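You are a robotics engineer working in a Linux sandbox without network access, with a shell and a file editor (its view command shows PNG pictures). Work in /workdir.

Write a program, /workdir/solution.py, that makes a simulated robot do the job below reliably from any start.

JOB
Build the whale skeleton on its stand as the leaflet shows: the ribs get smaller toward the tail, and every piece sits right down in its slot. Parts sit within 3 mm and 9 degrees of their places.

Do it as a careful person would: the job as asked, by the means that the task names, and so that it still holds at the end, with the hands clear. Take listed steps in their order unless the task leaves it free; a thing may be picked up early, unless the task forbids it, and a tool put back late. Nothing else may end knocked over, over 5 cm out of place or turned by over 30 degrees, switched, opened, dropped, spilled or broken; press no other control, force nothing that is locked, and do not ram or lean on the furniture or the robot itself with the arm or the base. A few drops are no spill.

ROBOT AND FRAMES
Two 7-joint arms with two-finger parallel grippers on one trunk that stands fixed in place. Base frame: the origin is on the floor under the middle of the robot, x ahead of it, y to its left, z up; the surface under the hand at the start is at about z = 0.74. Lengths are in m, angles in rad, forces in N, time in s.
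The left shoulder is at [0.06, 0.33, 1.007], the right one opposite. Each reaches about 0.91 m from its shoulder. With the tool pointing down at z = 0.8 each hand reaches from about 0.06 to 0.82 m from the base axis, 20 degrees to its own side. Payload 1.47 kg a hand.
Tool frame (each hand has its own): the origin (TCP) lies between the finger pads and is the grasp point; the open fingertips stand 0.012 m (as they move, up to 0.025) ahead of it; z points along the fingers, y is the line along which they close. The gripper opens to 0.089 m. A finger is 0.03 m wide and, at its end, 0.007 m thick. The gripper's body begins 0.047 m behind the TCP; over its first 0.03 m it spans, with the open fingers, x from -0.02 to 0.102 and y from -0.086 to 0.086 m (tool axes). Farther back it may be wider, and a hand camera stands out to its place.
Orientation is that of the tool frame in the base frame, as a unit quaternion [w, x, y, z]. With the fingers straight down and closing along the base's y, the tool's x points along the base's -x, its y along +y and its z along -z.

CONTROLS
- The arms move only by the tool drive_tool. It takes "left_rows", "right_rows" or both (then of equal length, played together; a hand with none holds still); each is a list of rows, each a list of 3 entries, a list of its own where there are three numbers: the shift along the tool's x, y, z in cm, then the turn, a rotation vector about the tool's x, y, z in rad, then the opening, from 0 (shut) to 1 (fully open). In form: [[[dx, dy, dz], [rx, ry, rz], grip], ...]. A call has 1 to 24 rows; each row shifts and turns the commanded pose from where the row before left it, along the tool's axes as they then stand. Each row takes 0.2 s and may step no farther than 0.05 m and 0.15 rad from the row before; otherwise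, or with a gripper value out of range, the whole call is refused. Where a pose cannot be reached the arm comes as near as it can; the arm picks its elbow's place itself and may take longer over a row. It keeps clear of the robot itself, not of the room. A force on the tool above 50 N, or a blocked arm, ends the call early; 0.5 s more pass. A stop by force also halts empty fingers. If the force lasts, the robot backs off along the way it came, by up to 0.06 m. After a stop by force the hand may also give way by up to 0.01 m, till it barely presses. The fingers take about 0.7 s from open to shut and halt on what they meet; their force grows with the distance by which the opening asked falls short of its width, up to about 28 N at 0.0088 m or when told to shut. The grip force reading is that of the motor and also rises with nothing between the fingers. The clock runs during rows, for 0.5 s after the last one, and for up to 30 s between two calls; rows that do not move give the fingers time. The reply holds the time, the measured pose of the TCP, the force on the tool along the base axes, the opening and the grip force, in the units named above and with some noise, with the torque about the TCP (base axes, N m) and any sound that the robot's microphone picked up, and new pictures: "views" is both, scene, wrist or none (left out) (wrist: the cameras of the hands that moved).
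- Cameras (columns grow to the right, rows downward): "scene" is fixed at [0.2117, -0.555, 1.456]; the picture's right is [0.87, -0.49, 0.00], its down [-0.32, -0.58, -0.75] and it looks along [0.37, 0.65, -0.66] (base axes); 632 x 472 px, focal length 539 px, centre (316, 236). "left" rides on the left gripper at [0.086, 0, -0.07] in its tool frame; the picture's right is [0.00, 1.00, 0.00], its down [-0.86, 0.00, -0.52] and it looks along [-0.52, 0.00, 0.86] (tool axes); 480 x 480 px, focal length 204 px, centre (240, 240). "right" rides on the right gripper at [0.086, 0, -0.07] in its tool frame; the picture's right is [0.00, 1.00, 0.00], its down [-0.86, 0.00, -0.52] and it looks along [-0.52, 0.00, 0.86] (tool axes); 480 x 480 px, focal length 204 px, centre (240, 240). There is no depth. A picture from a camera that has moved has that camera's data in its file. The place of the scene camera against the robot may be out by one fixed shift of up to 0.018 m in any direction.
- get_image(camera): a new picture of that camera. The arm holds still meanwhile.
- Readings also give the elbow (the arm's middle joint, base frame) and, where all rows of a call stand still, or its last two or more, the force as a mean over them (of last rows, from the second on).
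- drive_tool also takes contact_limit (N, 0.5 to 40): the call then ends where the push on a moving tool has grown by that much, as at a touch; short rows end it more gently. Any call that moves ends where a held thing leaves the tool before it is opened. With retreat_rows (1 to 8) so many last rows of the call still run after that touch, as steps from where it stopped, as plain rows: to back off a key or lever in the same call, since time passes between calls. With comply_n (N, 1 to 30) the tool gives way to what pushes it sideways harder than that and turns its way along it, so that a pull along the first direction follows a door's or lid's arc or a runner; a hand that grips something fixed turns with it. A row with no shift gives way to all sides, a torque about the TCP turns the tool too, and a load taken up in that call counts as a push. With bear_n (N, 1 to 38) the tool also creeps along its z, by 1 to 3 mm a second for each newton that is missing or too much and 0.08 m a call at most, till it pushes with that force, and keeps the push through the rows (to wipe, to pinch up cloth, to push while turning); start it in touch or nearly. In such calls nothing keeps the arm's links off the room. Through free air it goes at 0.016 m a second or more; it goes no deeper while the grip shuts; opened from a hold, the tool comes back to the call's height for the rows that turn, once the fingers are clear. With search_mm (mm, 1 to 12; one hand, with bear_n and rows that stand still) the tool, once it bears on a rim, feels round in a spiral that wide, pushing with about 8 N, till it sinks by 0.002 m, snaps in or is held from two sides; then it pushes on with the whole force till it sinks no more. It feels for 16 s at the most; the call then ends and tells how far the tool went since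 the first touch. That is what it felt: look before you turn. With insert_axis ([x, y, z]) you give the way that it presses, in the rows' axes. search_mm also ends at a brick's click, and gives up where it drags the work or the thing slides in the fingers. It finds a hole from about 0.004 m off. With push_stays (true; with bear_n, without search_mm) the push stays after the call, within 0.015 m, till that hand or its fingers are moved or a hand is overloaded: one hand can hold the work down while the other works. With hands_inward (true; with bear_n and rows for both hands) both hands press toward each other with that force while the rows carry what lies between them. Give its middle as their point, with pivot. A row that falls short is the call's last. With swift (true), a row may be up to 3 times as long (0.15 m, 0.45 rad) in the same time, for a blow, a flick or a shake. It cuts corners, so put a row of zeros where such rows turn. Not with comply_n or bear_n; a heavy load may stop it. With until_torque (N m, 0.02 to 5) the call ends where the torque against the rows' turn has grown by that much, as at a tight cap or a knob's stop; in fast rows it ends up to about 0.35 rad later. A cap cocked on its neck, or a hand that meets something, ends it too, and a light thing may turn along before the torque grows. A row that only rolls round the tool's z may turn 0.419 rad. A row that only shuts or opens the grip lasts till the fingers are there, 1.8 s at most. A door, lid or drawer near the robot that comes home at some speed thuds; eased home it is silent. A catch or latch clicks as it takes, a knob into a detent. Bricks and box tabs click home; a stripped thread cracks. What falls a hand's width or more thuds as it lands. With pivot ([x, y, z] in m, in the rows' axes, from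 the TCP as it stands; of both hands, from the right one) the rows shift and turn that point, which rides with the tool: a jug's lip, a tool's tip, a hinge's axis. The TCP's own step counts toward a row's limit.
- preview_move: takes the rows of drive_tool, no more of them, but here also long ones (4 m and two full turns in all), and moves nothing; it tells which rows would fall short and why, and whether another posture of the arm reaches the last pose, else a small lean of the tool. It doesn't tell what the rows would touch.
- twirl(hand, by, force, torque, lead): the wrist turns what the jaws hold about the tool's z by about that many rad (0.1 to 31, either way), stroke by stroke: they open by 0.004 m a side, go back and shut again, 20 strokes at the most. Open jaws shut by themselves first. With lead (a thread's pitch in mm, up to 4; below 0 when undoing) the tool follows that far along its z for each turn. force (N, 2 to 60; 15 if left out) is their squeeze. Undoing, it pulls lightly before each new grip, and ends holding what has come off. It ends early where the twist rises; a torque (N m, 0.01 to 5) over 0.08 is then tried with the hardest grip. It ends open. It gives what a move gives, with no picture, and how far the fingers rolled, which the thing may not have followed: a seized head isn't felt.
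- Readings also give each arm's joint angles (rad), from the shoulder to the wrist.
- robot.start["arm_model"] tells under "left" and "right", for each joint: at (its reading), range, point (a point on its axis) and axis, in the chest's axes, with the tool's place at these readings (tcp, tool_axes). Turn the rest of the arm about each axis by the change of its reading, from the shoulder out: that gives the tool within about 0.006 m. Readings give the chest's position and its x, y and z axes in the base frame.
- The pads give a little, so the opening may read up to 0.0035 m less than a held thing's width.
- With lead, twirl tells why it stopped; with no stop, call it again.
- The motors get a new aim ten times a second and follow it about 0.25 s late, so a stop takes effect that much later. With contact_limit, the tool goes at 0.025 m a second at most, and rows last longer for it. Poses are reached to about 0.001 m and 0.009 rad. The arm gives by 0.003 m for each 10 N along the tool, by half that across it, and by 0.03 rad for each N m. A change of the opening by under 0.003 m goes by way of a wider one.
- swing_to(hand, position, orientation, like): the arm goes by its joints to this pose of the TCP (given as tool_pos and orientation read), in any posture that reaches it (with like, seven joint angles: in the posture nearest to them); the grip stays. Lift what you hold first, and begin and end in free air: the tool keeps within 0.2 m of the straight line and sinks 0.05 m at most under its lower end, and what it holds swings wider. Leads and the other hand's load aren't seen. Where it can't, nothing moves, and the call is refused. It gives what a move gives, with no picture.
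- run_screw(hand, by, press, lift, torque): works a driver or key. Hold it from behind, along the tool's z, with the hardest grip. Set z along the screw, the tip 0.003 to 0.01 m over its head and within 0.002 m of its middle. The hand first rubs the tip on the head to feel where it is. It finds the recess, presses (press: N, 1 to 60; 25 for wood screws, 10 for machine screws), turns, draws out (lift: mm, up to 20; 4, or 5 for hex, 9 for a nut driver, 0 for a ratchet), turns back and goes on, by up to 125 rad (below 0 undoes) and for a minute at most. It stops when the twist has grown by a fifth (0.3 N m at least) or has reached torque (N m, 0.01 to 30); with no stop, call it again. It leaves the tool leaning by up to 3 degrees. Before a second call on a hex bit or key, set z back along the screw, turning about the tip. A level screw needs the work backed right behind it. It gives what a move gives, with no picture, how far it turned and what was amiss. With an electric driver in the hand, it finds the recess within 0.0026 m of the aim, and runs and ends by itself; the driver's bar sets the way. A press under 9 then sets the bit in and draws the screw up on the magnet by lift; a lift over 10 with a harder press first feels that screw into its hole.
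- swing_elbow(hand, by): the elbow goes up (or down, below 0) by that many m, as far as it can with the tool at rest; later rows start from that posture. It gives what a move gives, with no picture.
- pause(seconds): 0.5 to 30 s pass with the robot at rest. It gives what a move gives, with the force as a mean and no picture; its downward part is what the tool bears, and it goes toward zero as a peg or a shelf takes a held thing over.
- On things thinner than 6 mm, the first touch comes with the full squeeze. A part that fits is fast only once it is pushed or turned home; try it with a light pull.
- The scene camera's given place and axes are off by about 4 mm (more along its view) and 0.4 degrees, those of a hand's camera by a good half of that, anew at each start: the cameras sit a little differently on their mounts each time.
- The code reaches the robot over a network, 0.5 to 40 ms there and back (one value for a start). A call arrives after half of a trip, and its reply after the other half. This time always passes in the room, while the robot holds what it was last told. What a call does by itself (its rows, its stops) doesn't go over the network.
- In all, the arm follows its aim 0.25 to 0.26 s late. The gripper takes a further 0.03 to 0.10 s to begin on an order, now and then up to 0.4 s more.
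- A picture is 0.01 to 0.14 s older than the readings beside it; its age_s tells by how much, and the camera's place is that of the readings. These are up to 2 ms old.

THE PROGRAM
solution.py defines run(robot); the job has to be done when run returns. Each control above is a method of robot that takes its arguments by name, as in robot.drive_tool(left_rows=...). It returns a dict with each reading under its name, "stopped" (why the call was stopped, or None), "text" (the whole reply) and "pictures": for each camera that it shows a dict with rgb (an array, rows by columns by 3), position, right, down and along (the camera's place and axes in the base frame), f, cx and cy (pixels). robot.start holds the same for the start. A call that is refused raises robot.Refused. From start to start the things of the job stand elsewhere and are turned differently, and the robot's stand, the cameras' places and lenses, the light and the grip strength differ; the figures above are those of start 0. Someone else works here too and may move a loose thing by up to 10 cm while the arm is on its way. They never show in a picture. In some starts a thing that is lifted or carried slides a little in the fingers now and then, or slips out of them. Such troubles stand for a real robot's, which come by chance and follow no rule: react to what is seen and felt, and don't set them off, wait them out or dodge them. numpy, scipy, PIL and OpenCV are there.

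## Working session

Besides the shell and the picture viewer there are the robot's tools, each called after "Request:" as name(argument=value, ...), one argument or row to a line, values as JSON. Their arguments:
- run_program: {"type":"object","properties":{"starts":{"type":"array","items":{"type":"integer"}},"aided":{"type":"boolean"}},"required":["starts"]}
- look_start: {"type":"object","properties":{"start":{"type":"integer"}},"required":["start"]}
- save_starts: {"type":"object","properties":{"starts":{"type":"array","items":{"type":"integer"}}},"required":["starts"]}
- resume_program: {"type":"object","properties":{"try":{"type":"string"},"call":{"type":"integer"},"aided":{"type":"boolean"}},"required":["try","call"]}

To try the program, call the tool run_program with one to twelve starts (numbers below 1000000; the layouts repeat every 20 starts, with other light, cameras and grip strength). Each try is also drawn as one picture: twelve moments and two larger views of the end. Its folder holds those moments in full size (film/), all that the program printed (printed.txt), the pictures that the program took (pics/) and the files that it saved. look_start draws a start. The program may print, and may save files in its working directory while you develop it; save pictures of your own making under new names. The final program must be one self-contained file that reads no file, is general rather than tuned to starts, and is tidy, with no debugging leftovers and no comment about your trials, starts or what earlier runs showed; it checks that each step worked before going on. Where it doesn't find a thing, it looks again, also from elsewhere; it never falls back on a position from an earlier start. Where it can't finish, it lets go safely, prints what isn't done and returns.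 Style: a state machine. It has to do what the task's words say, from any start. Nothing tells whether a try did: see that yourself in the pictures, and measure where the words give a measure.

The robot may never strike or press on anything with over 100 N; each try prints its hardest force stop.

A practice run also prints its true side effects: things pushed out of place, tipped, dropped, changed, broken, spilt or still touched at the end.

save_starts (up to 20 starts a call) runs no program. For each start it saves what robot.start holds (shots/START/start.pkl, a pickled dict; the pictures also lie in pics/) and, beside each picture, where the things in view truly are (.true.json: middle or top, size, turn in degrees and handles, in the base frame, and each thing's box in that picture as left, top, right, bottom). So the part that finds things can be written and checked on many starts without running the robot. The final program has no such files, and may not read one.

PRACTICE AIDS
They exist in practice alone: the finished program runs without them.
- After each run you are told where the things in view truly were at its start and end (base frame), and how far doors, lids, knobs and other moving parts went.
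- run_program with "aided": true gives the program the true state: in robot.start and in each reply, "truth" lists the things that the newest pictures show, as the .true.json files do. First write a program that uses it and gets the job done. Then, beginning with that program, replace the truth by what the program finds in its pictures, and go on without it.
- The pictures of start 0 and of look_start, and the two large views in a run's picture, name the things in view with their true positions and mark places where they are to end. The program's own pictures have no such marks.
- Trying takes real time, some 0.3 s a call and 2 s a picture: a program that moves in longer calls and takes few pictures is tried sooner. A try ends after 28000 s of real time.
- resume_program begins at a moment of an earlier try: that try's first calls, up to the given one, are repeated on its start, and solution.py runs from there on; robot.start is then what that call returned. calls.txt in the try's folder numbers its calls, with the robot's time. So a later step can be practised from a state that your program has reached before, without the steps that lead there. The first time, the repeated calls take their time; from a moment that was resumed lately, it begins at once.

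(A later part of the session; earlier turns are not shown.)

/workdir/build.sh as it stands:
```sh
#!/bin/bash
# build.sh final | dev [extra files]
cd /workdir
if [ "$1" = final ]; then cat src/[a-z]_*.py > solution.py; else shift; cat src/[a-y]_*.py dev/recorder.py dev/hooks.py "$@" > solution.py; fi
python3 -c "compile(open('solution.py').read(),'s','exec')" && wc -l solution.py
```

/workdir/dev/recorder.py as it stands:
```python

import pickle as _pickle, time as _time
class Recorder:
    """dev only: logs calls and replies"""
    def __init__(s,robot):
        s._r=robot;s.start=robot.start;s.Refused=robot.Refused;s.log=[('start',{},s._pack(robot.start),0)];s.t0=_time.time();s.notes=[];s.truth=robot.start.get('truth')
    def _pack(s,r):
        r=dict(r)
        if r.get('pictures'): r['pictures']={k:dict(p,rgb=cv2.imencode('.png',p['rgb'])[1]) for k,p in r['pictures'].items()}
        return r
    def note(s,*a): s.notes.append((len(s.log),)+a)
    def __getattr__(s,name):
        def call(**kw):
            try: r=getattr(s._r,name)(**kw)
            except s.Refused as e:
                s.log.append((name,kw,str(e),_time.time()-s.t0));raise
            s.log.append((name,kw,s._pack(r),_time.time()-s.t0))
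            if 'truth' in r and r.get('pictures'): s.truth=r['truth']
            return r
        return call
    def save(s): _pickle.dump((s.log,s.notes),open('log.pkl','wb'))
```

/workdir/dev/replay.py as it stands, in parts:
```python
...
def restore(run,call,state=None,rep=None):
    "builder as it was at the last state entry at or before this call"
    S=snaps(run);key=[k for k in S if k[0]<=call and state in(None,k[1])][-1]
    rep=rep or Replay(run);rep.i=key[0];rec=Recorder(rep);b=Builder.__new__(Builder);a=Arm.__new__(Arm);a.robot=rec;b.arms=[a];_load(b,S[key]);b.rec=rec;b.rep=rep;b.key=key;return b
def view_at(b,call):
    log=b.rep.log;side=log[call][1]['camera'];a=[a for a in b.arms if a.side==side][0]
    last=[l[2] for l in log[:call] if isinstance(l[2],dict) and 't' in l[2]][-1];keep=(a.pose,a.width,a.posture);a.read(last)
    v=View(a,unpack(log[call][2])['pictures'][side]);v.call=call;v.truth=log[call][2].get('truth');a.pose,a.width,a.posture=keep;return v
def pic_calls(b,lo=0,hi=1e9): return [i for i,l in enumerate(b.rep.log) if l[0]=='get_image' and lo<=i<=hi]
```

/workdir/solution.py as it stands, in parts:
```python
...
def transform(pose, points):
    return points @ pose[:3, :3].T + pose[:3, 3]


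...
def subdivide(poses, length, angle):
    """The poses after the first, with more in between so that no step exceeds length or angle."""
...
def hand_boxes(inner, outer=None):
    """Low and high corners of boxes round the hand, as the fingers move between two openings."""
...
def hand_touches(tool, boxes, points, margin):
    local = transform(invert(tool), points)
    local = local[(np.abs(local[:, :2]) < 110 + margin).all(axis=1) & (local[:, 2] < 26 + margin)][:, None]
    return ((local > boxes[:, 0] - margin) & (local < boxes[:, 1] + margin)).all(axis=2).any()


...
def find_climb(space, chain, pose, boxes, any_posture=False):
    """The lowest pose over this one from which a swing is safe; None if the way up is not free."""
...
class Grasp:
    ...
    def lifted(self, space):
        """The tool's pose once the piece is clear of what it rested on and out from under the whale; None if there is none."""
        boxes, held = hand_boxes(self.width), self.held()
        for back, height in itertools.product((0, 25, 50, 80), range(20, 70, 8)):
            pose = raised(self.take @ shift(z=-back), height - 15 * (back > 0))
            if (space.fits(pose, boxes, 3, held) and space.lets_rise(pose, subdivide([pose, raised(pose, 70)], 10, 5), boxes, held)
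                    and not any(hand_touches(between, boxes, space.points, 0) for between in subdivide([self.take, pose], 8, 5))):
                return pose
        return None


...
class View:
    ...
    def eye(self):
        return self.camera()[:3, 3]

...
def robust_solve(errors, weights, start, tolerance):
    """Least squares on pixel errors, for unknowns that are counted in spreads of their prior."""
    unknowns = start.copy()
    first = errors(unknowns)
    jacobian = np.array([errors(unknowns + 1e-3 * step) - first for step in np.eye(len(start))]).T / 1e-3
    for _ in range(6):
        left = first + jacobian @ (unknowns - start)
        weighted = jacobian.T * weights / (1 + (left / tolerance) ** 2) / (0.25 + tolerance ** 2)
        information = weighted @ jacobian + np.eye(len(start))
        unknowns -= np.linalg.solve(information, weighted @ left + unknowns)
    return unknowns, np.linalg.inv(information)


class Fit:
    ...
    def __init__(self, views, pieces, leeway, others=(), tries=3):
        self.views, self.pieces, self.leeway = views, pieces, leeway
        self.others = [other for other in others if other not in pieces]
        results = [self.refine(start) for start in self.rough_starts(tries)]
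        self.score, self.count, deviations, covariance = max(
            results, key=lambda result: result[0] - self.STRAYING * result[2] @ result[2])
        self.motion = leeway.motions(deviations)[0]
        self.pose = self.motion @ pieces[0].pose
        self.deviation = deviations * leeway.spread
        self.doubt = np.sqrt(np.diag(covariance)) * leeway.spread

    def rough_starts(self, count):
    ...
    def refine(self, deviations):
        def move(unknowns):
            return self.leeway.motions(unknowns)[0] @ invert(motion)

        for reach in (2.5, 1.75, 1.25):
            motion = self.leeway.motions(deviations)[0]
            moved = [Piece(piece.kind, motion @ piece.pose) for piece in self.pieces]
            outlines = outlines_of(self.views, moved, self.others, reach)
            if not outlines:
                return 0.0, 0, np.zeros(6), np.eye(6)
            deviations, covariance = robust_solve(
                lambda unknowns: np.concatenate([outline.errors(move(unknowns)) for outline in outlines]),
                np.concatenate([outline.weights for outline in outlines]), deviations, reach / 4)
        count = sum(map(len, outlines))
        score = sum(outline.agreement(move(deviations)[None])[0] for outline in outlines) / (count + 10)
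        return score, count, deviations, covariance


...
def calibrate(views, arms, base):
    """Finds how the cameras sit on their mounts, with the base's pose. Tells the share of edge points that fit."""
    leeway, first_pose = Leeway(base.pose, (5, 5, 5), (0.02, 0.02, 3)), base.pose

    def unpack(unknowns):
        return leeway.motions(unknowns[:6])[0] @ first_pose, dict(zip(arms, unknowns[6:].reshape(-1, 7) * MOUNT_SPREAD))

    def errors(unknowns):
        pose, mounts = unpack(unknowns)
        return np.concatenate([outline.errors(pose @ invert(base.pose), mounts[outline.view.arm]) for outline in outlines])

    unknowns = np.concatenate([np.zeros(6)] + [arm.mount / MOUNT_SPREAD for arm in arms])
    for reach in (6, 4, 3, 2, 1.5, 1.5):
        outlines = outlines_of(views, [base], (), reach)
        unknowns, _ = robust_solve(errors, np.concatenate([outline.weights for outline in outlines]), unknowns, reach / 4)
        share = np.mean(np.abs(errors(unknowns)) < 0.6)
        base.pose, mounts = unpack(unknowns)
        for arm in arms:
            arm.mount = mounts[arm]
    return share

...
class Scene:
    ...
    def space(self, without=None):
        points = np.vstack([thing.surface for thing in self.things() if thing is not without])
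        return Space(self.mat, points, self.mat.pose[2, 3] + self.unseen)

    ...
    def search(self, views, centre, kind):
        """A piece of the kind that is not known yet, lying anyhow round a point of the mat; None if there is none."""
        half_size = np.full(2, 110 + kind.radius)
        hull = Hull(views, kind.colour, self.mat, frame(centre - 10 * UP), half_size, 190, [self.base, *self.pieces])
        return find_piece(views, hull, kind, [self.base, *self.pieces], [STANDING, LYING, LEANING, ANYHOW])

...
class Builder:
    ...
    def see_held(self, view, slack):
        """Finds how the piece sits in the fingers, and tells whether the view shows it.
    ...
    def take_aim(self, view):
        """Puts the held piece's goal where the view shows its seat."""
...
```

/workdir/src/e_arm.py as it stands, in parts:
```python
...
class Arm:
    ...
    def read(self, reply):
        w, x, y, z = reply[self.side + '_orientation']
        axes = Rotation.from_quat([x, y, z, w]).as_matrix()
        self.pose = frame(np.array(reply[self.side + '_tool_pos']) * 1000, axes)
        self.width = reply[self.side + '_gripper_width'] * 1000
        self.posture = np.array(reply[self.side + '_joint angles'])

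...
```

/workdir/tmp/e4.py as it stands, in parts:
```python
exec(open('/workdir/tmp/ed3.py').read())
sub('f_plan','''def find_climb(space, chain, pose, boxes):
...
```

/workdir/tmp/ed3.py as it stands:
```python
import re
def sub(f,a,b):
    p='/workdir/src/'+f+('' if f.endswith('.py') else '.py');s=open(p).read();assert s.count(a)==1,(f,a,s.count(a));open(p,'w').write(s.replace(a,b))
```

View /workdir/tmp/a.png

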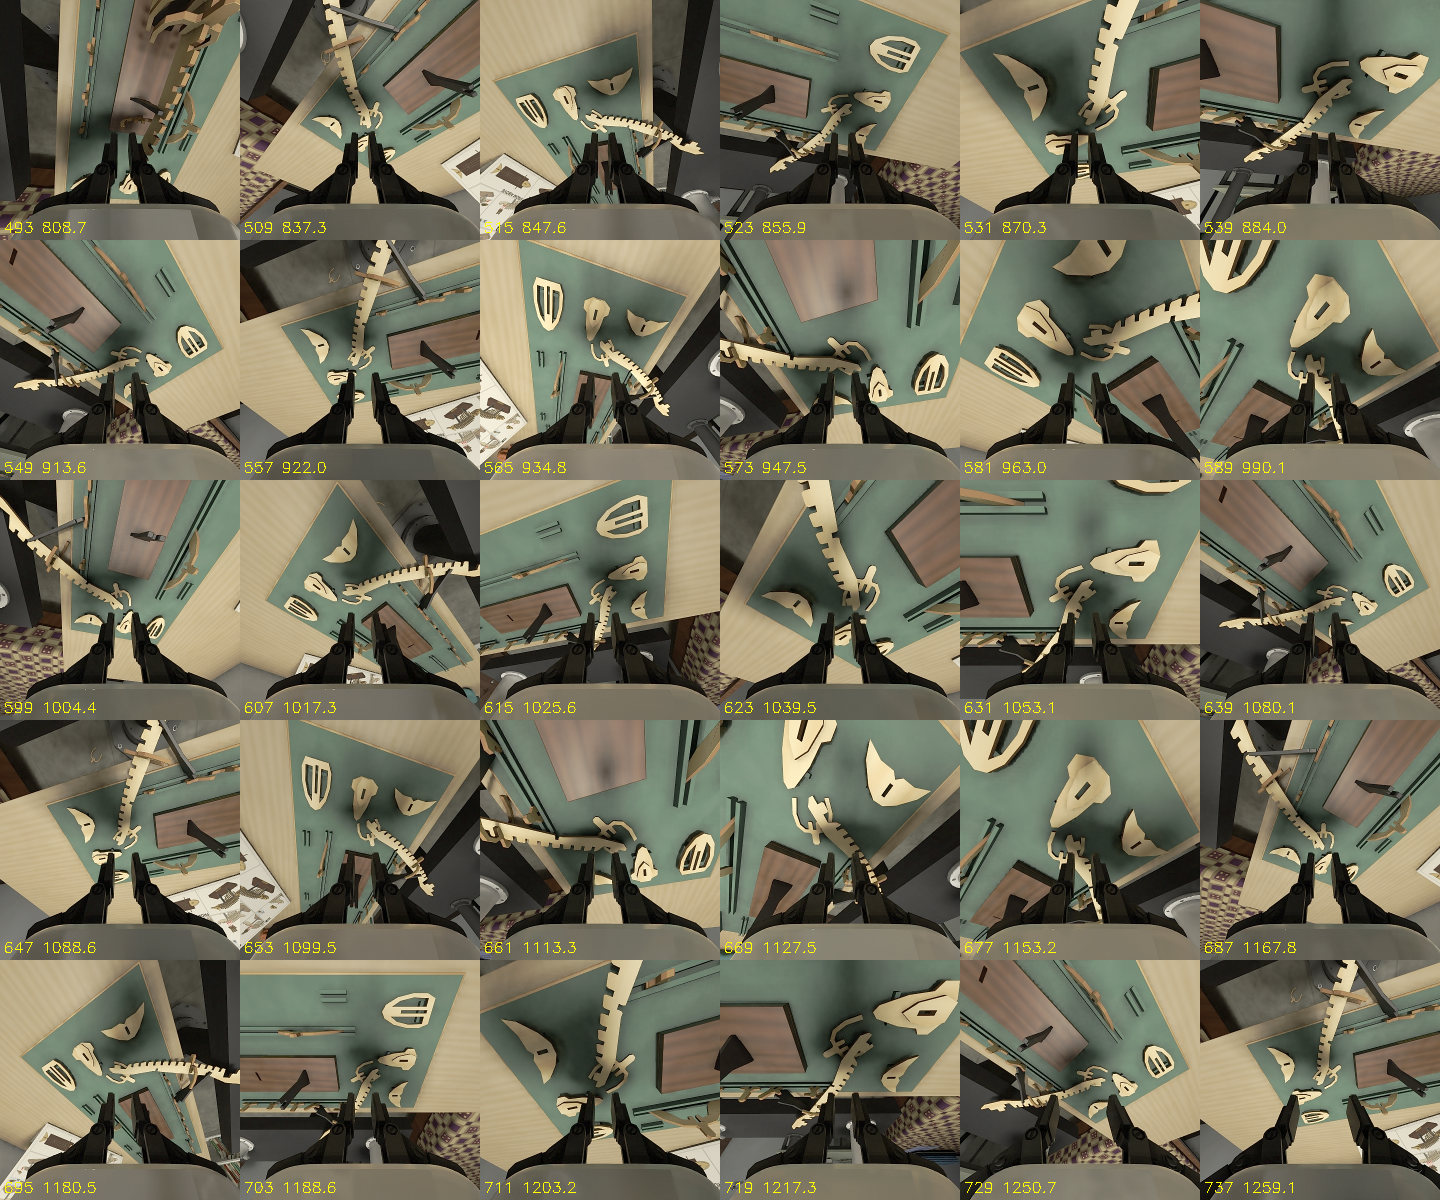

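```bash
cd /workdir && cat > tmp/p1.py <<'EOF'
import glob,cv2,numpy as np
calls=[l.split() for l in open('/workdir/runs/032_start101/calls.txt') if 'get_image' in l]
fs=sorted(glob.glob('/workdir/runs/032_start101/pics/*.png'),key=lambda f:int(f.split('/')[-1].split('_')[0]))[3:]
ims=[]
for k in range(119,125):
    im=(255*(cv2.imread(fs[k])/255.)**.55).astype(np.uint8);cv2.putText(im,f'{calls[k][0]} {calls[k][1]}',(3,470),0,.6,(0,255,255));ims.append(im)
cv2.imwrite('/workdir/tmp/a.png',np.vstack([np.hstack(ims[i:i+3]) for i in (0,3)]))
EOF
python3 tmp/p1.py; sed -n 486,505p runs/032_start101/calls.txt | tr '\n' ';'; python3 -c "
import json,glob
for f in sorted(glob.glob('/workdir/runs/032_start101/pics/49[0-9]_*.json')): print(f[-16:],open(f).read().replace('\n','').replace(' ','')[:330])"
```

```text
486 782.7 s drive_tool;487 784.8 s swing_to;488 786.1 s drive_tool;489 786.1 s get_image;490 803.8 s drive_tool;491 807.2 s swing_to;492 808.7 s drive_tool;493 808.7 s get_image;494 811.5 s drive_tool;495 812.6 s drive_tool;496 813.5 s drive_tool;497 818.7 s drive_tool;498 822.8 s drive_tool;499 825.6 s drive_tool;500 826.5 s drive_tool;501 829.2 s drive_tool;502 830.7 s drive_tool;503 832.1 s swing_to;504 833.2 s drive_tool;505 833.2 s get_image;s/491_right.json {"position":[0.4335,-0.1943,0.9692],"right":[0.9747,0.2238,-0.0019],"down":[0.2155,-0.9363,0.2773],"along":[0.0602,-0.2707,-0.9608],"f":204.4,"cx":240.0,"cy":240.0,"age_s":0.089}
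s/496_right.json {"position":[0.4287,-0.1803,0.9742],"right":[0.9747,0.2235,-0.0011],"down":[0.2149,-0.9363,0.2775],"along":[0.061,-0.2708,-0.9607],"f":204.4,"cx":240.0,"cy":240.0,"age_s":0.096}
```

View /workdir/tmp/a.png

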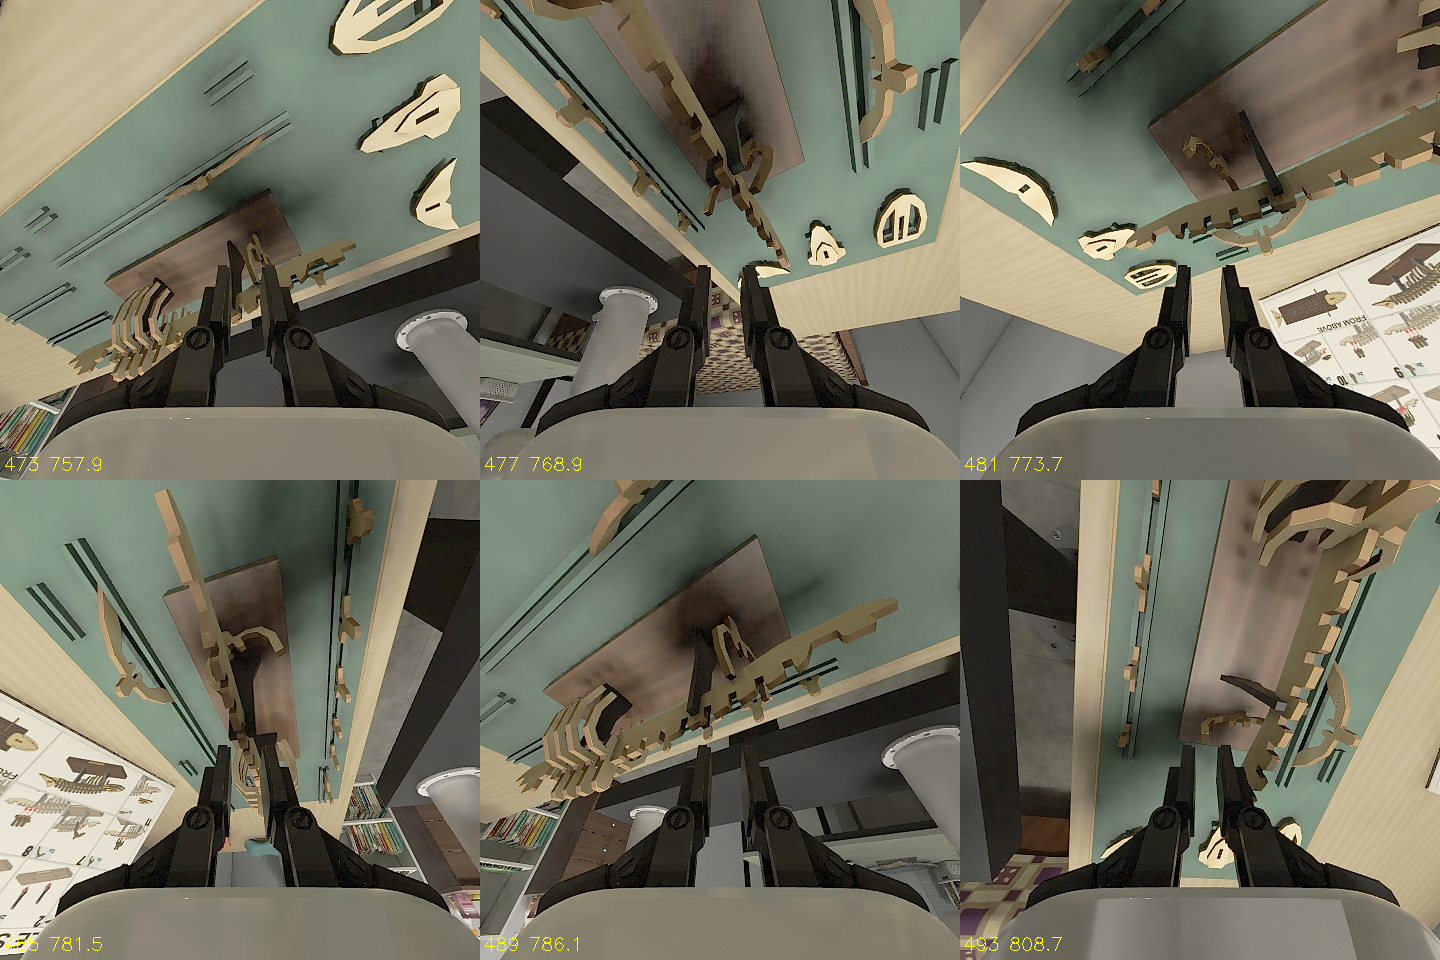

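```bash
cd /workdir && cat > tmp/e5.py <<'EOF'
exec(open('/workdir/tmp/ed3.py').read())
sub('f_plan','''        boxes, held = hand_boxes(self.width), self.held()
        for back, height in itertools.product((0, 25, 50, 80), range(20, 70, 8)):
''','''        def brushes(pose):
            """Whether the hand meets anything, or the piece meets something higher than the rails and the base."""
            points = transform(pose, held)
            gaps = space.tree.query(points[points[:, 2] > space.floor + 35], distance_upper_bound=4)[0]
            return hand_touches(pose, boxes, space.points, 0) or (gaps < 4).any()

        boxes, held = hand_boxes(self.width), self.held()
        for back, height in itertools.product((0, 25, 50, 80), range(20, 70, 8)):
''')
sub('f_plan',"and not any(hand_touches(between, boxes, space.points, 0) for between in subdivide([self.take, pose], 8, 5))):",
"and not any(map(brushes, subdivide([self.take, pose], 5, 5)[2:]))):")
EOF
python3 tmp/e5.py && ./build.sh final && (timeout 100 python3 dev/mock.py 3 > tmp/o1.txt 2>&1 & timeout 100 python3 dev/mock.py 7 > tmp/o2.txt 2>&1; wait; cut -c1-75 tmp/o1.txt | paste - <(cut -c33-75 tmp/o2.txt)); python3 - <<'EOF'
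import ast,re
s=open('/workdir/solution.py').read();t=ast.parse(s)
names=[n.name for n in ast.walk(t) if isinstance(n,(ast.FunctionDef,ast.ClassDef))]+[x.id for n in t.body if isinstance(n,ast.Assign) for tg in n.targets for x in ast.walk(tg) if isinstance(x,ast.Name)]
print('unused:',[n for n in set(names) if len(re.findall(r'\b'+n+r'\b',s))<2 and not n.startswith('__')])
attrs=set(re.findall(r'self\.(\w+) = ',s));print('attr once:',[a for a in attrs if len(re.findall(r'\.'+a+r'\b',s))<2])
print([l for l in s.split('\n') if re.search(r'open\(|truth|trial\b|start \d|TEST',l)], max(map(len,s.split('\n'))))
print([(i,s.split('\n')[i-2]) for i,l in enumerate(s.split('\n')) if l.startswith('# -----') and (s.split('\n')[i-1] or s.split('\n')[i-2])])
EOF
```

```text
2100 solution.py
  survey views [9, 9]	
  front leg                     left   cost  0.28 lean   0   0 yaw    90   	left   cost  0.28 lean   0   0 yaw    90   
  rear leg                      left   cost  0.28 lean   0   0 yaw    90   	right  cost  0.28 lean   0   0 yaw    90   
  spine                         left   cost  0.52 lean  15  15 yaw   -90   	right  cost  0.34 lean   0   0 yaw    90   
  large rib in notch 2          left   cost  0.18 lean   0   0 yaw    -0   	left   cost  0.18 lean   0   0 yaw    -0   
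  large rib in notch 3          left   cost  0.28 lean   0   0 yaw    -0   	left   cost  0.28 lean   0   0 yaw    -0   
  large rib in notch 4          left   cost  0.28 lean   0   0 yaw   180   	left   cost  0.28 lean   0   0 yaw    -0   
  medium rib in notch 5         left   cost  0.28 lean   0   0 yaw   180   	left   cost  0.28 lean   0   0 yaw    -0   
  medium rib in notch 6         left   cost  0.28 lean   0   0 yaw    -0   	left   cost  0.28 lean   0   0 yaw    -0   
  small rib in notch 7          left   cost  0.28 lean   0   0 yaw    -0   	left   cost  0.28 lean   0   0 yaw    -0   
  small rib in notch 8          left   cost  0.28 lean   0   0 yaw    -0   	left   cost  0.28 lean   0   0 yaw    -0   
  flipper piece in notch 1      left   cost  0.18 lean   0   0 yaw    -0   	right  cost  0.18 lean   0   0 yaw    -0   
  wide tail bone in notch 9     left   cost  0.28 lean   0   0 yaw    -0   	right  cost  0.46 lean  15  15 yaw   180   
  wide tail bone in notch 10    right  cost  0.18 lean   0   0 yaw   180   	right  cost  0.18 lean   0   0 yaw   180   
  wide tail bone in notch 11    right  cost  0.18 lean   0   0 yaw   180   	right  cost  0.18 lean   0   0 yaw   180   
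  narrow tail bone in notch 12  left   cost  0.36 lean  15  15 yaw    -0   	right  cost  0.36 lean  15  15 yaw   180   
  narrow tail bone in notch 13  left   cost  0.18 lean   0   0 yaw    -0   	right  cost  0.18 lean   0   0 yaw   180   
  fluke                         right  cost  0.32 lean   0   0 yaw   143   	right  cost  0.32 lean   0   0 yaw   143   
  jaw                           right  cost  2.13 lean  30  30 yaw    90   	right  cost -0.72 lean   0   0 yaw   -90   
  skull                         left   cost  0.27 lean  30  30 yaw   -90   	right  cost -0.80 lean   0   0 yaw   -90   
The whale is built.	
start 3 (600, 150) sim 750 calls 406 pics 140 swings 53 near 367 cpu 33	 404 pics 139 swings 52 near 398 cpu 32
unused: []
attr once: ['doubt']
['        def lower_and_open():'] 138
[(363, "    return Piece(Kind('rails', plates, colour='mat'), piece.pose)"), (1099, '        return products / (products[..., :1] + products[..., 2:] + (1.5 + 0.06 * smooth[..., :1]) ** 2)'), (1293, '    return share'), (1506, '    return Piece(kind, best.pose)')]
```

```bash
cd /workdir && cat > tmp/e6.py <<'EOF'
exec(open('/workdir/tmp/ed3.py').read())
sub('h_fit',"    return unknowns, np.linalg.inv(information)","    return unknowns")
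sub('h_fit',"self.score, self.count, deviations, covariance = max(\n            results,","self.score, self.count, deviations = max(\n            results,")
sub('h_fit',"        self.doubt = np.sqrt(np.diag(covariance)) * leeway.spread\n","")
sub('h_fit',"return 0.0, 0, np.zeros(6), np.eye(6)","return 0.0, 0, np.zeros(6)")
sub('h_fit',"deviations, covariance = robust_solve(","deviations = robust_solve(")
sub('h_fit',"return score, count, deviations, covariance","return score, count, deviations")
sub('h_fit',"unknowns, _ = robust_solve(","unknowns = robust_solve(")
for f in ('c_kit','g_view','h_fit','i_find'):
    p=f'/workdir/src/{f}.py';s=open(p).read();open(p,'w').write(s.rstrip('\n')+'\n\n')
EOF
python3 tmp/e6.py && ./build.sh final && grep -n "robust_solve\|covariance" solution.py | cut -c1-110 && cat > tmp/r10.py <<'EOF'
exec(open('/workdir/dev/replay.py').read())
b=restore('031_start111',329,'align');v=view_at(b,330);print(b.see_held(v,1),b.grasp.tool[:3,3]);b.take_aim(v)
V=[view_at(b,c) for c in pic_calls(b,0,90)[2:8]];print(calibrate(V,b.arms,b.scene.base))
b=restore('032_start109',1001,'seek');a=b.arm;print(find_climb(b.scene.space(),a.chain,a.aim,hand_boxes(a.width),True)[:3,3])
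EOF
timeout 60 python3 tmp/r10.py; cp solution.py tmp/final_a.py
```

```text
2103 solution.py
1203:def robust_solve(errors, weights, start, tolerance):
1263:            deviations = robust_solve(
1288:        unknowns = robust_solve(errors, np.concatenate([outline.weights for outline in outlines]), unknow
True [-0.01 37.55  8.11]
0.8878923766816144
[ 406.48 -251.32  989.78]
```

Request:
run_program(
  starts=[40,43,45,47,52],
)

```text
start 40: the program ran to its end; ended at 911 s after 579 calls; force stops 0; side effects: none; picture: runs/033_start40/film.png
truly, at the start (base frame, m): stand leg middle [0.59, 0.27, 0.807], turned -90.0 degrees; stand leg middle [0.59, 0.195, 0.807], turned -90.0 degrees; whale spine middle [0.65, 0.115, 0.771], turned -90.0 degrees; flipper piece middle [0.59, 0.02, 0.787], turned -90.0 degrees; large rib middle [0.39, 0.45, 0.797], turned -90.0 degrees; large rib middle [0.47, 0.36, 0.797], turned -90.0 degrees; large rib middle [0.55, 0.45, 0.797], turned -90.0 degrees; medium rib middle [0.47, 0.455, 0.789], turned -90.0 degrees; medium rib middle [0.55, 0.355, 0.789], turned -90.0 degrees; small rib middle [0.39, 0.355, 0.781], turned -90.0 degrees; small rib middle [0.63, 0.41, 0.781], turned -90.0 degrees; wide tail bone middle [0.38, 0.26, 0.772], turned -90.0 degrees; wide tail bone middle [0.38, 0.11, 0.772], turned -90.0 degrees; wide tail bone middle [0.38, 0.035, 0.772], turned -90.0 degrees; narrow tail bone middle [0.38, 0.185, 0.768], turned -90.0 degrees; narrow tail bone middle [0.38, -0.035, 0.768], turned -90.0 degrees
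truly, at the end (base frame, m): stand leg middle [0.485, 0.047, 0.817], turned -180.0 degrees; stand leg middle [0.485, 0.173, 0.817], turned 180.0 degrees; whale spine middle [0.485, 0.115, 0.861], turned -90.0 degrees; flipper piece middle [0.485, 0.2, 0.854], turned 0.0 degrees; large rib middle [0.485, 0.146, 0.854], turned 180.0 degrees; large rib middle [0.485, 0.164, 0.853], turned 0.0 degrees; large rib middle [0.485, 0.182, 0.851], turned 180.0 degrees; medium rib middle [0.485, 0.128, 0.863], turned 180.0 degrees; medium rib middle [0.485, 0.11, 0.864], turned 0.0 degrees; small rib middle [0.485, 0.092, 0.871], turned 0.0 degrees; small rib middle [0.485, 0.074, 0.87], turned 180.0 degrees; wide tail bone middle [0.485, 0.038, 0.878], turned 0.0 degrees; wide tail bone middle [0.485, 0.056, 0.88], turned 180.0 degrees; wide tail bone middle [0.485, 0.02, 0.875], turned 180.0 degrees; narrow tail bone middle [0.485, 0.002, 0.868], turned 0.0 degrees; narrow tail bone middle [0.485, -0.016, 0.864], turned -1.0 degrees
The whale is built.

start 43: the program ran to its end; ended at 1188 s after 701 calls; force stops 0; side effects: none; picture: runs/033_start43/film.png
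truly, at the start (base frame, m): stand leg middle [0.69, 0.27, 0.807], turned -90.0 degrees; stand leg middle [0.69, 0.195, 0.807], turned -90.0 degrees; whale spine middle [0.75, 0.115, 0.771], turned -90.0 degrees; flipper piece middle [0.69, 0.02, 0.787], turned -90.0 degrees; large rib middle [0.49, 0.45, 0.797], turned -90.0 degrees; large rib middle [0.57, 0.36, 0.797], turned -90.0 degrees; large rib middle [0.65, 0.45, 0.797], turned -90.0 degrees; medium rib middle [0.57, 0.455, 0.789], turned -90.0 degrees; medium rib middle [0.65, 0.355, 0.789], turned -90.0 degrees; small rib middle [0.49, 0.355, 0.781], turned -90.0 degrees; small rib middle [0.73, 0.41, 0.781], turned -90.0 degrees; wide tail bone middle [0.48, 0.26, 0.772], turned -90.0 degrees; wide tail bone middle [0.48, 0.11, 0.772], turned -90.0 degrees; wide tail bone middle [0.48, 0.035, 0.772], turned -90.0 degrees; narrow tail bone middle [0.48, 0.185, 0.768], turned -90.0 degrees; narrow tail bone middle [0.48, -0.035, 0.768], turned -90.0 degrees
truly, at the end (base frame, m): stand leg middle [0.585, 0.047, 0.817], turned 180.0 degrees; stand leg middle [0.585, 0.172, 0.817], turned 180.0 degrees; whale spine middle [0.585, 0.114, 0.866], turned -90.0 degrees; flipper piece middle [0.585, 0.199, 0.864], turned 180.0 degrees; large rib middle [0.585, 0.146, 0.861], turned 180.0 degrees; large rib middle [0.585, 0.164, 0.861], turned 0.0 degrees; large rib middle [0.585, 0.182, 0.86], turned 180.0 degrees; medium rib middle [0.585, 0.127, 0.869], turned 180.0 degrees; medium rib middle [0.585, 0.109, 0.868], turned 0.0 degrees; small rib middle [0.585, 0.091, 0.874], turned 0.0 degrees; small rib middle [0.585, 0.073, 0.872], turned 0.0 degrees; wide tail bone middle [0.585, 0.054, 0.881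], turned 0.0 degrees; wide tail bone middle [0.585, 0.036, 0.878], turned 180.0 degrees; wide tail bone middle [0.585, -0.003, 0.873], turned 180.0 degrees; narrow tail bone middle [0.48, 0.186, 0.768], turned -90.0 degrees; narrow tail bone middle [0.48, -0.035, 0.768], turned -90.0 degrees
narrow tail bone in notch 12, insert: the piece does not go in
narrow tail bone in notch 12, insert: the piece does not go in
narrow tail bone in notch 12, align: the stand is not as it was
narrow tail bone in notch 12, find_stand: the spine is not level
narrow tail bone in notch 12, find_stand: the spine is not level
narrow tail bone in notch 12, insert: the piece does not go in
narrow tail bone in notch 12, align: the stand is not as it was
narrow tail bone in notch 12, find_stand: the spine is not level
narrow tail bone in notch 12, find_stand: the spine is not level
narrow tail bone in notch 12, insert: the piece does not go in
narrow tail bone in notch 12, insert: the piece does not go in
narrow tail bone in notch 12, align: the stand is not as it was
narrow tail bone in notch 12, find_stand: the spine is not level
narrow tail bone in notch 12, find_stand: the spine is not level
narrow tail bone in notch 12, insert: the piece does not go in
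narrow tail bone in notch 12, align: the stand is not as it was
narrow tail bone in notch 12, insert: the piece does not go in
Not done: narrow tail bone in notch 12, narrow tail bone in notch 13, fluke, jaw, skull

start 45: the program ran to its end; ended at 962 s after 620 calls; force stops 0; side effects: none; picture: runs/033_start45/film.png
truly, at the start (base frame, m): stand leg middle [0.64, 0.17, 0.807], turned -90.0 degrees; stand leg middle [0.64, 0.095, 0.807], turned -90.0 degrees; whale spine middle [0.7, 0.015, 0.771], turned -90.0 degrees; flipper piece middle [0.64, -0.08, 0.787], turned -90.0 degrees; large rib middle [0.44, 0.35, 0.797], turned -90.0 degrees; large rib middle [0.52, 0.26, 0.797], turned -90.0 degrees; large rib middle [0.6, 0.35, 0.797], turned -90.0 degrees; medium rib middle [0.52, 0.355, 0.789], turned -90.0 degrees; medium rib middle [0.6, 0.255, 0.789], turned -90.0 degrees; small rib middle [0.44, 0.255, 0.781], turned -90.0 degrees; small rib middle [0.68, 0.31, 0.781], turned -90.0 degrees; wide tail bone middle [0.43, 0.16, 0.772], turned -90.0 degrees; wide tail bone middle [0.43, 0.01, 0.772], turned -90.0 degrees; wide tail bone middle [0.43, -0.065, 0.772], turned -90.0 degrees; narrow tail bone middle [0.43, 0.085, 0.768], turned -90.0 degrees; narrow tail bone middle [0.43, -0.135, 0.768], turned -90.0 degrees
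truly, at the end (base frame, m): stand leg middle [0.535, -0.053, 0.817], turned -180.0 degrees; stand leg middle [0.535, 0.073, 0.817], turned 180.0 degrees; whale spine middle [0.535, 0.015, 0.861], turned -90.0 degrees; flipper piece middle [0.535, 0.1, 0.854], turned 179.0 degrees; large rib middle [0.535, 0.064, 0.853], turned -1.0 degrees; large rib middle [0.535, 0.046, 0.854], turned -1.0 degrees; large rib middle [0.535, 0.082, 0.851], turned 179.0 degrees; medium rib middle [0.535, 0.01, 0.864], turned 0.0 degrees; medium rib middle [0.535, 0.028, 0.863], turned 0.0 degrees; small rib middle [0.535, -0.008, 0.871], turned 0.0 degrees; small rib middle [0.535, -0.026, 0.87], turned 0.0 degrees; wide tail bone middle [0.534, -0.044, 0.88], turned 0.0 degrees; wide tail bone middle [0.535, -0.062, 0.878], turned 180.0 degrees; wide tail bone middle [0.535, -0.08, 0.875], turned 180.0 degrees; narrow tail bone middle [0.534, -0.116, 0.864], turned 179.0 degrees; narrow tail bone middle [0.535, -0.098, 0.868], turned 180.0 degrees
rear leg, insert: the piece does not go in
wide tail bone in notch 9, insert: the piece does not go in
The whale is built.

start 47: the program ran to its end; ended at 1189 s after 770 calls; force stops 0; side effects: none; picture: runs/033_start47/film.png
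truly, at the start (base frame, m): stand leg middle [0.49, 0.07, 0.807], turned -90.0 degrees; stand leg middle [0.49, -0.005, 0.807], turned -90.0 degrees; whale spine middle [0.55, -0.085, 0.771], turned -90.0 degrees; flipper piece middle [0.49, -0.18, 0.787], turned -90.0 degrees; large rib middle [0.29, 0.25, 0.797], turned -90.0 degrees; large rib middle [0.37, 0.16, 0.797], turned -90.0 degrees; large rib middle [0.45, 0.25, 0.797], turned -90.0 degrees; medium rib middle [0.37, 0.255, 0.789], turned -90.0 degrees; medium rib middle [0.45, 0.155, 0.789], turned -90.0 degrees; small rib middle [0.29, 0.155, 0.781], turned -90.0 degrees; small rib middle [0.53, 0.21, 0.781], turned -90.0 degrees; wide tail bone middle [0.28, 0.06, 0.772], turned -90.0 degrees; wide tail bone middle [0.28, -0.09, 0.772], turned -90.0 degrees; wide tail bone middle [0.28, -0.165, 0.772], turned -90.0 degrees; narrow tail bone middle [0.28, -0.015, 0.768], turned -90.0 degrees; narrow tail bone middle [0.28, -0.235, 0.768], turned -90.0 degrees
truly, at the end (base frame, m): stand leg middle [0.385, -0.153, 0.817], turned 180.0 degrees; stand leg middle [0.385, -0.027, 0.817], turned -180.0 degrees; whale spine middle [0.385, -0.085, 0.861], turned -90.0 degrees; flipper piece middle [0.385, 0.0, 0.854], turned -180.0 degrees; large rib middle [0.385, -0.036, 0.853], turned 0.0 degrees; large rib middle [0.385, -0.054, 0.854], turned 0.0 degrees; large rib middle [0.385, -0.018, 0.851], turned -180.0 degrees; medium rib middle [0.385, -0.072, 0.863], turned 0.0 degrees; medium rib middle [0.385, -0.09, 0.864], turned 0.0 degrees; small rib middle [0.385, -0.126, 0.87], turned -180.0 degrees; small rib middle [0.386, -0.108, 0.871], turned 0.0 degrees; wide tail bone middle [0.386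, -0.162, 0.878], turned -180.0 degrees; wide tail bone middle [0.385, -0.18, 0.875], turned -180.0 degrees; wide tail bone middle [0.385, -0.144, 0.88], turned -180.0 degrees; narrow tail bone middle [0.385, -0.198, 0.868], turned -180.0 degrees; narrow tail bone middle [0.386, -0.216, 0.864], turned -180.0 degrees
front leg, insert: the piece does not go in
narrow tail bone in notch 12, align: the stand is not as it was
narrow tail bone in notch 12, find_stand: the spine is not level
narrow tail bone in notch 12, find_stand: the spine is not level
narrow tail bone in notch 12, insert: the piece does not go in
narrow tail bone in notch 12, align: the stand is not as it was
narrow tail bone in notch 12, insert: the piece does not go in
narrow tail bone in notch 12, align: the stand is not as it was
narrow tail bone in notch 12, find_stand: the spine is not level
narrow tail bone in notch 12, find_stand: the spine is not level
The whale is built.

start 52: the program ran to its end; ended at 1178 s after 709 calls; force stops 0; side effects: none; picture: runs/033_start52/film.png
truly, at the start (base frame, m): stand leg middle [0.64, 0.22, 0.807], turned -90.0 degrees; stand leg middle [0.64, 0.145, 0.807], turned -90.0 degrees; whale spine middle [0.7, 0.065, 0.771], turned -90.0 degrees; flipper piece middle [0.64, -0.03, 0.787], turned -90.0 degrees; large rib middle [0.44, 0.4, 0.797], turned -90.0 degrees; large rib middle [0.52, 0.31, 0.797], turned -90.0 degrees; large rib middle [0.6, 0.4, 0.797], turned -90.0 degrees; medium rib middle [0.52, 0.405, 0.789], turned -90.0 degrees; medium rib middle [0.6, 0.305, 0.789], turned -90.0 degrees; small rib middle [0.44, 0.305, 0.781], turned -90.0 degrees; small rib middle [0.68, 0.36, 0.781], turned -90.0 degrees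; wide tail bone middle [0.43, 0.21, 0.772], turned -90.0 degrees; wide tail bone middle [0.43, 0.06, 0.772], turned -90.0 degrees; wide tail bone middle [0.43, -0.015, 0.772], turned -90.0 degrees; narrow tail bone middle [0.43, 0.135, 0.768], turned -90.0 degrees; narrow tail bone middle [0.43, -0.085, 0.768], turned -90.0 degrees
truly, at the end (base frame, m): stand leg middle [0.535, -0.003, 0.817], turned -180.0 degrees; stand leg middle [0.535, 0.123, 0.817], turned -180.0 degrees; whale spine middle [0.535, 0.065, 0.861], turned -90.0 degrees; flipper piece middle [0.535, 0.15, 0.854], turned 0.0 degrees; large rib middle [0.535, 0.132, 0.851], turned -180.0 degrees; large rib middle [0.535, 0.096, 0.855], turned 0.0 degrees; large rib middle [0.535, 0.114, 0.853], turned 0.0 degrees; medium rib middle [0.535, 0.078, 0.863], turned -180.0 degrees; medium rib middle [0.535, 0.06, 0.864], turned 0.0 degrees; small rib middle [0.535, 0.024, 0.871], turned -3.0 degrees; small rib middle [0.535, 0.042, 0.871], turned 0.0 degrees; wide tail bone middle [0.535, 0.006, 0.88], turned 0.0 degrees; wide tail bone middle [0.535, -0.012, 0.878], turned 180.0 degrees; wide tail bone middle [0.535, -0.04, 0.878], turned 180.0 degrees; narrow tail bone middle [0.43, 0.137, 0.768], turned -91.0 degrees; narrow tail bone middle [0.43, -0.085, 0.768], turned -90.0 degrees
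rear leg, insert: the piece does not go in
rear leg, insert: the piece does not go in
large rib in notch 2, insert: the piece does not go in
narrow tail bone in notch 12, insert: the piece does not go in
narrow tail bone in notch 12, align: the stand is not as it was
narrow tail bone in notch 12, find_stand: the spine is not level
narrow tail bone in notch 12, find_stand: the spine is not level
narrow tail bone in notch 12, align: the stand is not as it was
narrow tail bone in notch 12, align: the stand is not as it was
narrow tail bone in notch 12, align: the stand is not as it was
narrow tail bone in notch 12, align: the stand is not as it was
narrow tail bone in notch 12, align: the stand is not as it was
narrow tail bone in notch 12, align: the stand is not as it was
narrow tail bone in notch 12, insert: the piece does not go in
narrow tail bone in notch 12, align: the stand is not as it was
narrow tail bone in notch 12, find_stand: the spine is not level
narrow tail bone in notch 12, find_stand: the spine is not level
narrow tail bone in notch 12, align: the stand is not as it was
narrow tail bone in notch 12, align: the stand is not as it was
narrow tail bone in notch 12, align: the stand is not as it was
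Not done: narrow tail bone in notch 12, narrow tail bone in notch 13, fluke, jaw, skull
```

```bash
cd /workdir && for d in runs/033_*; do echo $d $(stat -c %y $d/solution.py | cut -c12-19) $(stat -c %y $d/printed.txt | cut -c12-19) $(ls $d/pics/*.png | wc -l); done; diff tmp/src_028/k_machine.py src/k_machine.py | grep -v '"""' | head -150 | cut -c1-150; diff tmp/src_028/e_arm.py src/e_arm.py | cut -c1-150; diff tmp/src_028/d_hand.py src/d_hand.py | cut -c1-150
```

```text
runs/033_start40 15:44:24 16:11:25 147
runs/033_start43 15:44:24 16:20:20 156
runs/033_start45 15:44:23 16:13:17 155
runs/033_start47 15:44:23 16:21:27 189
runs/033_start52 15:45:10 16:19:59 161
5a6,7
> AWKWARD = 2.0  # the cost from which a grasp counts as awkward
> SQUEEZE = 14.0  # under a piece's width, where the fingers are sent for their full force
11c13
<     SETBACKS_A_STEP = 20
---
>     SETBACKS_A_STEP = 16
64c66,67
<         It may slide between the pads and, unless it hangs from them, swivel; slack widens the small rest of its leeway.
---
>         It may slide and swivel between the pads; slack widens the small rest of its leeway. One that hangs from
>         them seldom swivels, and is taken to have done so only where that shows clearly.
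70,71c73,75
<         swivel = 3 if self.grasp.piece.kind in (SPINE, *FLAT_KINDS) else 0.15 * slack
<         fit = fit_within((0.2 * slack, 0.15, 2.5), (0.1 * slack, swivel, 0.1 * slack))
---
>         fit = fit_within((0.2 * slack, 0.15, 2.5), (0.1 * slack, 3, 0.1 * slack))
>         if self.grasp.piece.kind not in (SPINE, *FLAT_KINDS) and abs(np.degrees(fit.deviation[4])) < 1.8:
>             fit = fit_within((0.2 * slack, 0.15, 2.5), (0.1 * slack, 0.15 * slack, 0.1 * slack))
85c89
---
91c95,102
<         arm.follow([raised(arm.aim, 50)], 5)
---
>         back = arm.aim @ shift(z=-25)
>         arm.follow([back, raised(back, 25)], 5)
> 
>     def loose_pieces(self):
>         return [piece for piece in self.scene.pieces if piece.kind is self.step.kind and not piece.step]
> 
>     def seats(self):
>         return [self.scene.base.pose @ self.step.seat @ twin for twin in self.step.kind.twins]
95,96c106
<         seats = [self.scene.base.pose @ self.step.seat @ twin for twin in self.step.kind.twins]
<         return min(seats, key=lambda seat: apart(seat, self.grasp.goal)[1])
---
>         return min(self.seats(), key=lambda seat: apart(seat, self.grasp.goal)[1])
209a220
>         scene.forget_moved(views, centre)
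212c223
<         for kind in sorted(missing, key=lambda kind: -kind.radius):
---
>         for kind in sorted(missing.elements(), key=lambda kind: -kind.radius):
218,223c229,235
<                 if fit.score > 0.45:
<                     piece.pose = fit.pose
<                     self.places = []
<                     return 'choose'
<                 scene.pieces.remove(piece)
<         raise Setback('choose', 'no missing piece is here')
---
>                 piece.pose = fit.pose
>                 if fit.score < 0.45:
>                     scene.pieces.remove(piece)
>         if len(scene.pieces) < len(self.steps):
>             raise Setback('choose', 'a piece is still missing')
>         self.places = []
>         return 'choose'
259,260c271
<         pieces = [piece for piece in self.scene.pieces if piece.kind is step.kind and not piece.step]
<         if not pieces:
---
>         if not self.loose_pieces():
262,263c273,274
<         goals = [self.scene.base.pose @ step.seat @ twin for twin in step.kind.twins]
<         for piece in pieces:
---
>         self.misses = 0
>         for piece in self.loose_pieces():
265c276
<             grasps = list_grasps(space, piece, goals)
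---
>             grasps = list_grasps(space, piece, step.kind.holds, self.seats())
269a281,289
>             if self.grasp and (self.grasp.cost < AWKWARD or RANDOM.uniform(5, self.SETBACKS_A_STEP) > self.setbacks[step]):
>                 return 'approach'
>         return 'relay'
> 
>     def relay(self):
>         for piece in self.loose_pieces():
>             space = self.scene.space(piece)
>             self.grasp = choose_righting(space, self.arms, piece) or choose_laying(space, self.arms, piece)
271c291
<                 self.misses = 0
---
>                 self.grasp.relay = True
273c293
<         raise Setback('give_up', 'no grasp brings the piece to its place')
---
>         self.forget(self.loose_pieces()[0], 'no grasp gets hold of the piece')
299,300c319,321
<             arm.set_opening(0)
<             if abs(arm.width - grasp.width) < 3:
---
>             with contextlib.suppress(Blocked):
>                 arm.set_opening(grasp.width - SQUEEZE)
>             if abs(arm.width - grasp.width) < 3 + grasp.relay:
313c334
<         if not self.see_held(self.arm.look(), 3):
---
>         if not (self.grasp.relay or self.see_held(self.arm.look(), 3)):
318c339,340
<         self.grasp.goal = self.seat()
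---
>         if not self.grasp.relay:
>             self.grasp.goal = self.seat()
320c342,347
<         return 'align'
---
>         return 'lay_aside' if self.grasp.relay else 'align'
> 
>     def lay_aside(self):
>         self.arm.follow([raised(self.grasp.put, -3)], 3, contact_limit=2)
>         self.let_go(self.grasp.goal)
>         self.forget(self.grasp.piece, 'the piece is laid aside for a better grasp')
323c350
---
328,329c355,356
<         if self.step.kind is LEG:
<             self.grasp.goal = self.grasp.goal @ shift(x=(0, 0, 2, -2)[self.misses % 4])
---
>         aside = (0, 0, 1.5, -1.5, 3, -3)[self.misses % 6]
>         self.grasp.goal = frame(aside * unit(self.grasp.put[:3, 0] * (1 - UP))) @ self.grasp.goal
381c408
<         if apart(arm.pose, grasp.put)[0] < grasp.piece.kind.depth + ABOVE + 5:
---
>         if apart(arm.pose, grasp.put)[0] < grasp.piece.kind.depth + ABOVE + 5 and not grasp.relay:
385c412,414
<         self.places = [np.append(arm.pose[:2, 3], self.scene.mat.pose[2, 3])]
---
>         came_from = (grasp.take - arm.pose)[:2, 3]
>         under = arm.pose[:2, 3] + unit(came_from) * min(70, np.linalg.norm(came_from))
>         self.places = [np.append(under, self.scene.mat.pose[2, 3])]
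393c422,424
<         if self.scene and not self.scene.space().fits(arm.aim, hand_boxes(arm.width), MARGIN, arm.grasp and arm.grasp.held()):
---
>         if not arm.grasp:
>             arm.opening = arm.width
>         if self.scene and not self.scene.space().fits(arm.aim, hand_boxes(arm.width), 2 * MARGIN, arm.grasp and arm.grasp.held()):
118c118
<         short = 'out of reach' in reply['text'] or max(apart(poses[-1], self.pose)) > 6 and 'bear_n' not in options
---
>         short = 'out of reach' in reply['text'] or max(apart(poses[-1], self.pose)) > 10 and 'bear_n' not in options
178c178
<         if reply['stopped'] or max(apart(pose, self.pose)) > 8:
---
>         if reply['stopped'] or max(apart(pose, self.pose)) > 12:
38c38
<     """How far the hand can go on along its z before it comes within margin of a point."""
---
>     """How far, up to 28, the hand can go on along its z before it comes within margin of a point."""
40c40,41
<     local = local[(np.abs(local[:, :2]) < 110).all(axis=1) & (local[:, 2] < 80)][:, None]
---
>     x, y, z = local.T
>     local = local[(np.abs(y) < 90) & np.where(np.abs(x) < 20, z < 56, (z < -10) & (np.abs(x) < 110))][:, None]
43c44
<     return (local[..., 2] - boxes[:, 1, 2] - margin)[within].min(initial=50.0)
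---
>     return (local[..., 2] - boxes[:, 1, 2] - margin)[within].min(initial=28.0)
```

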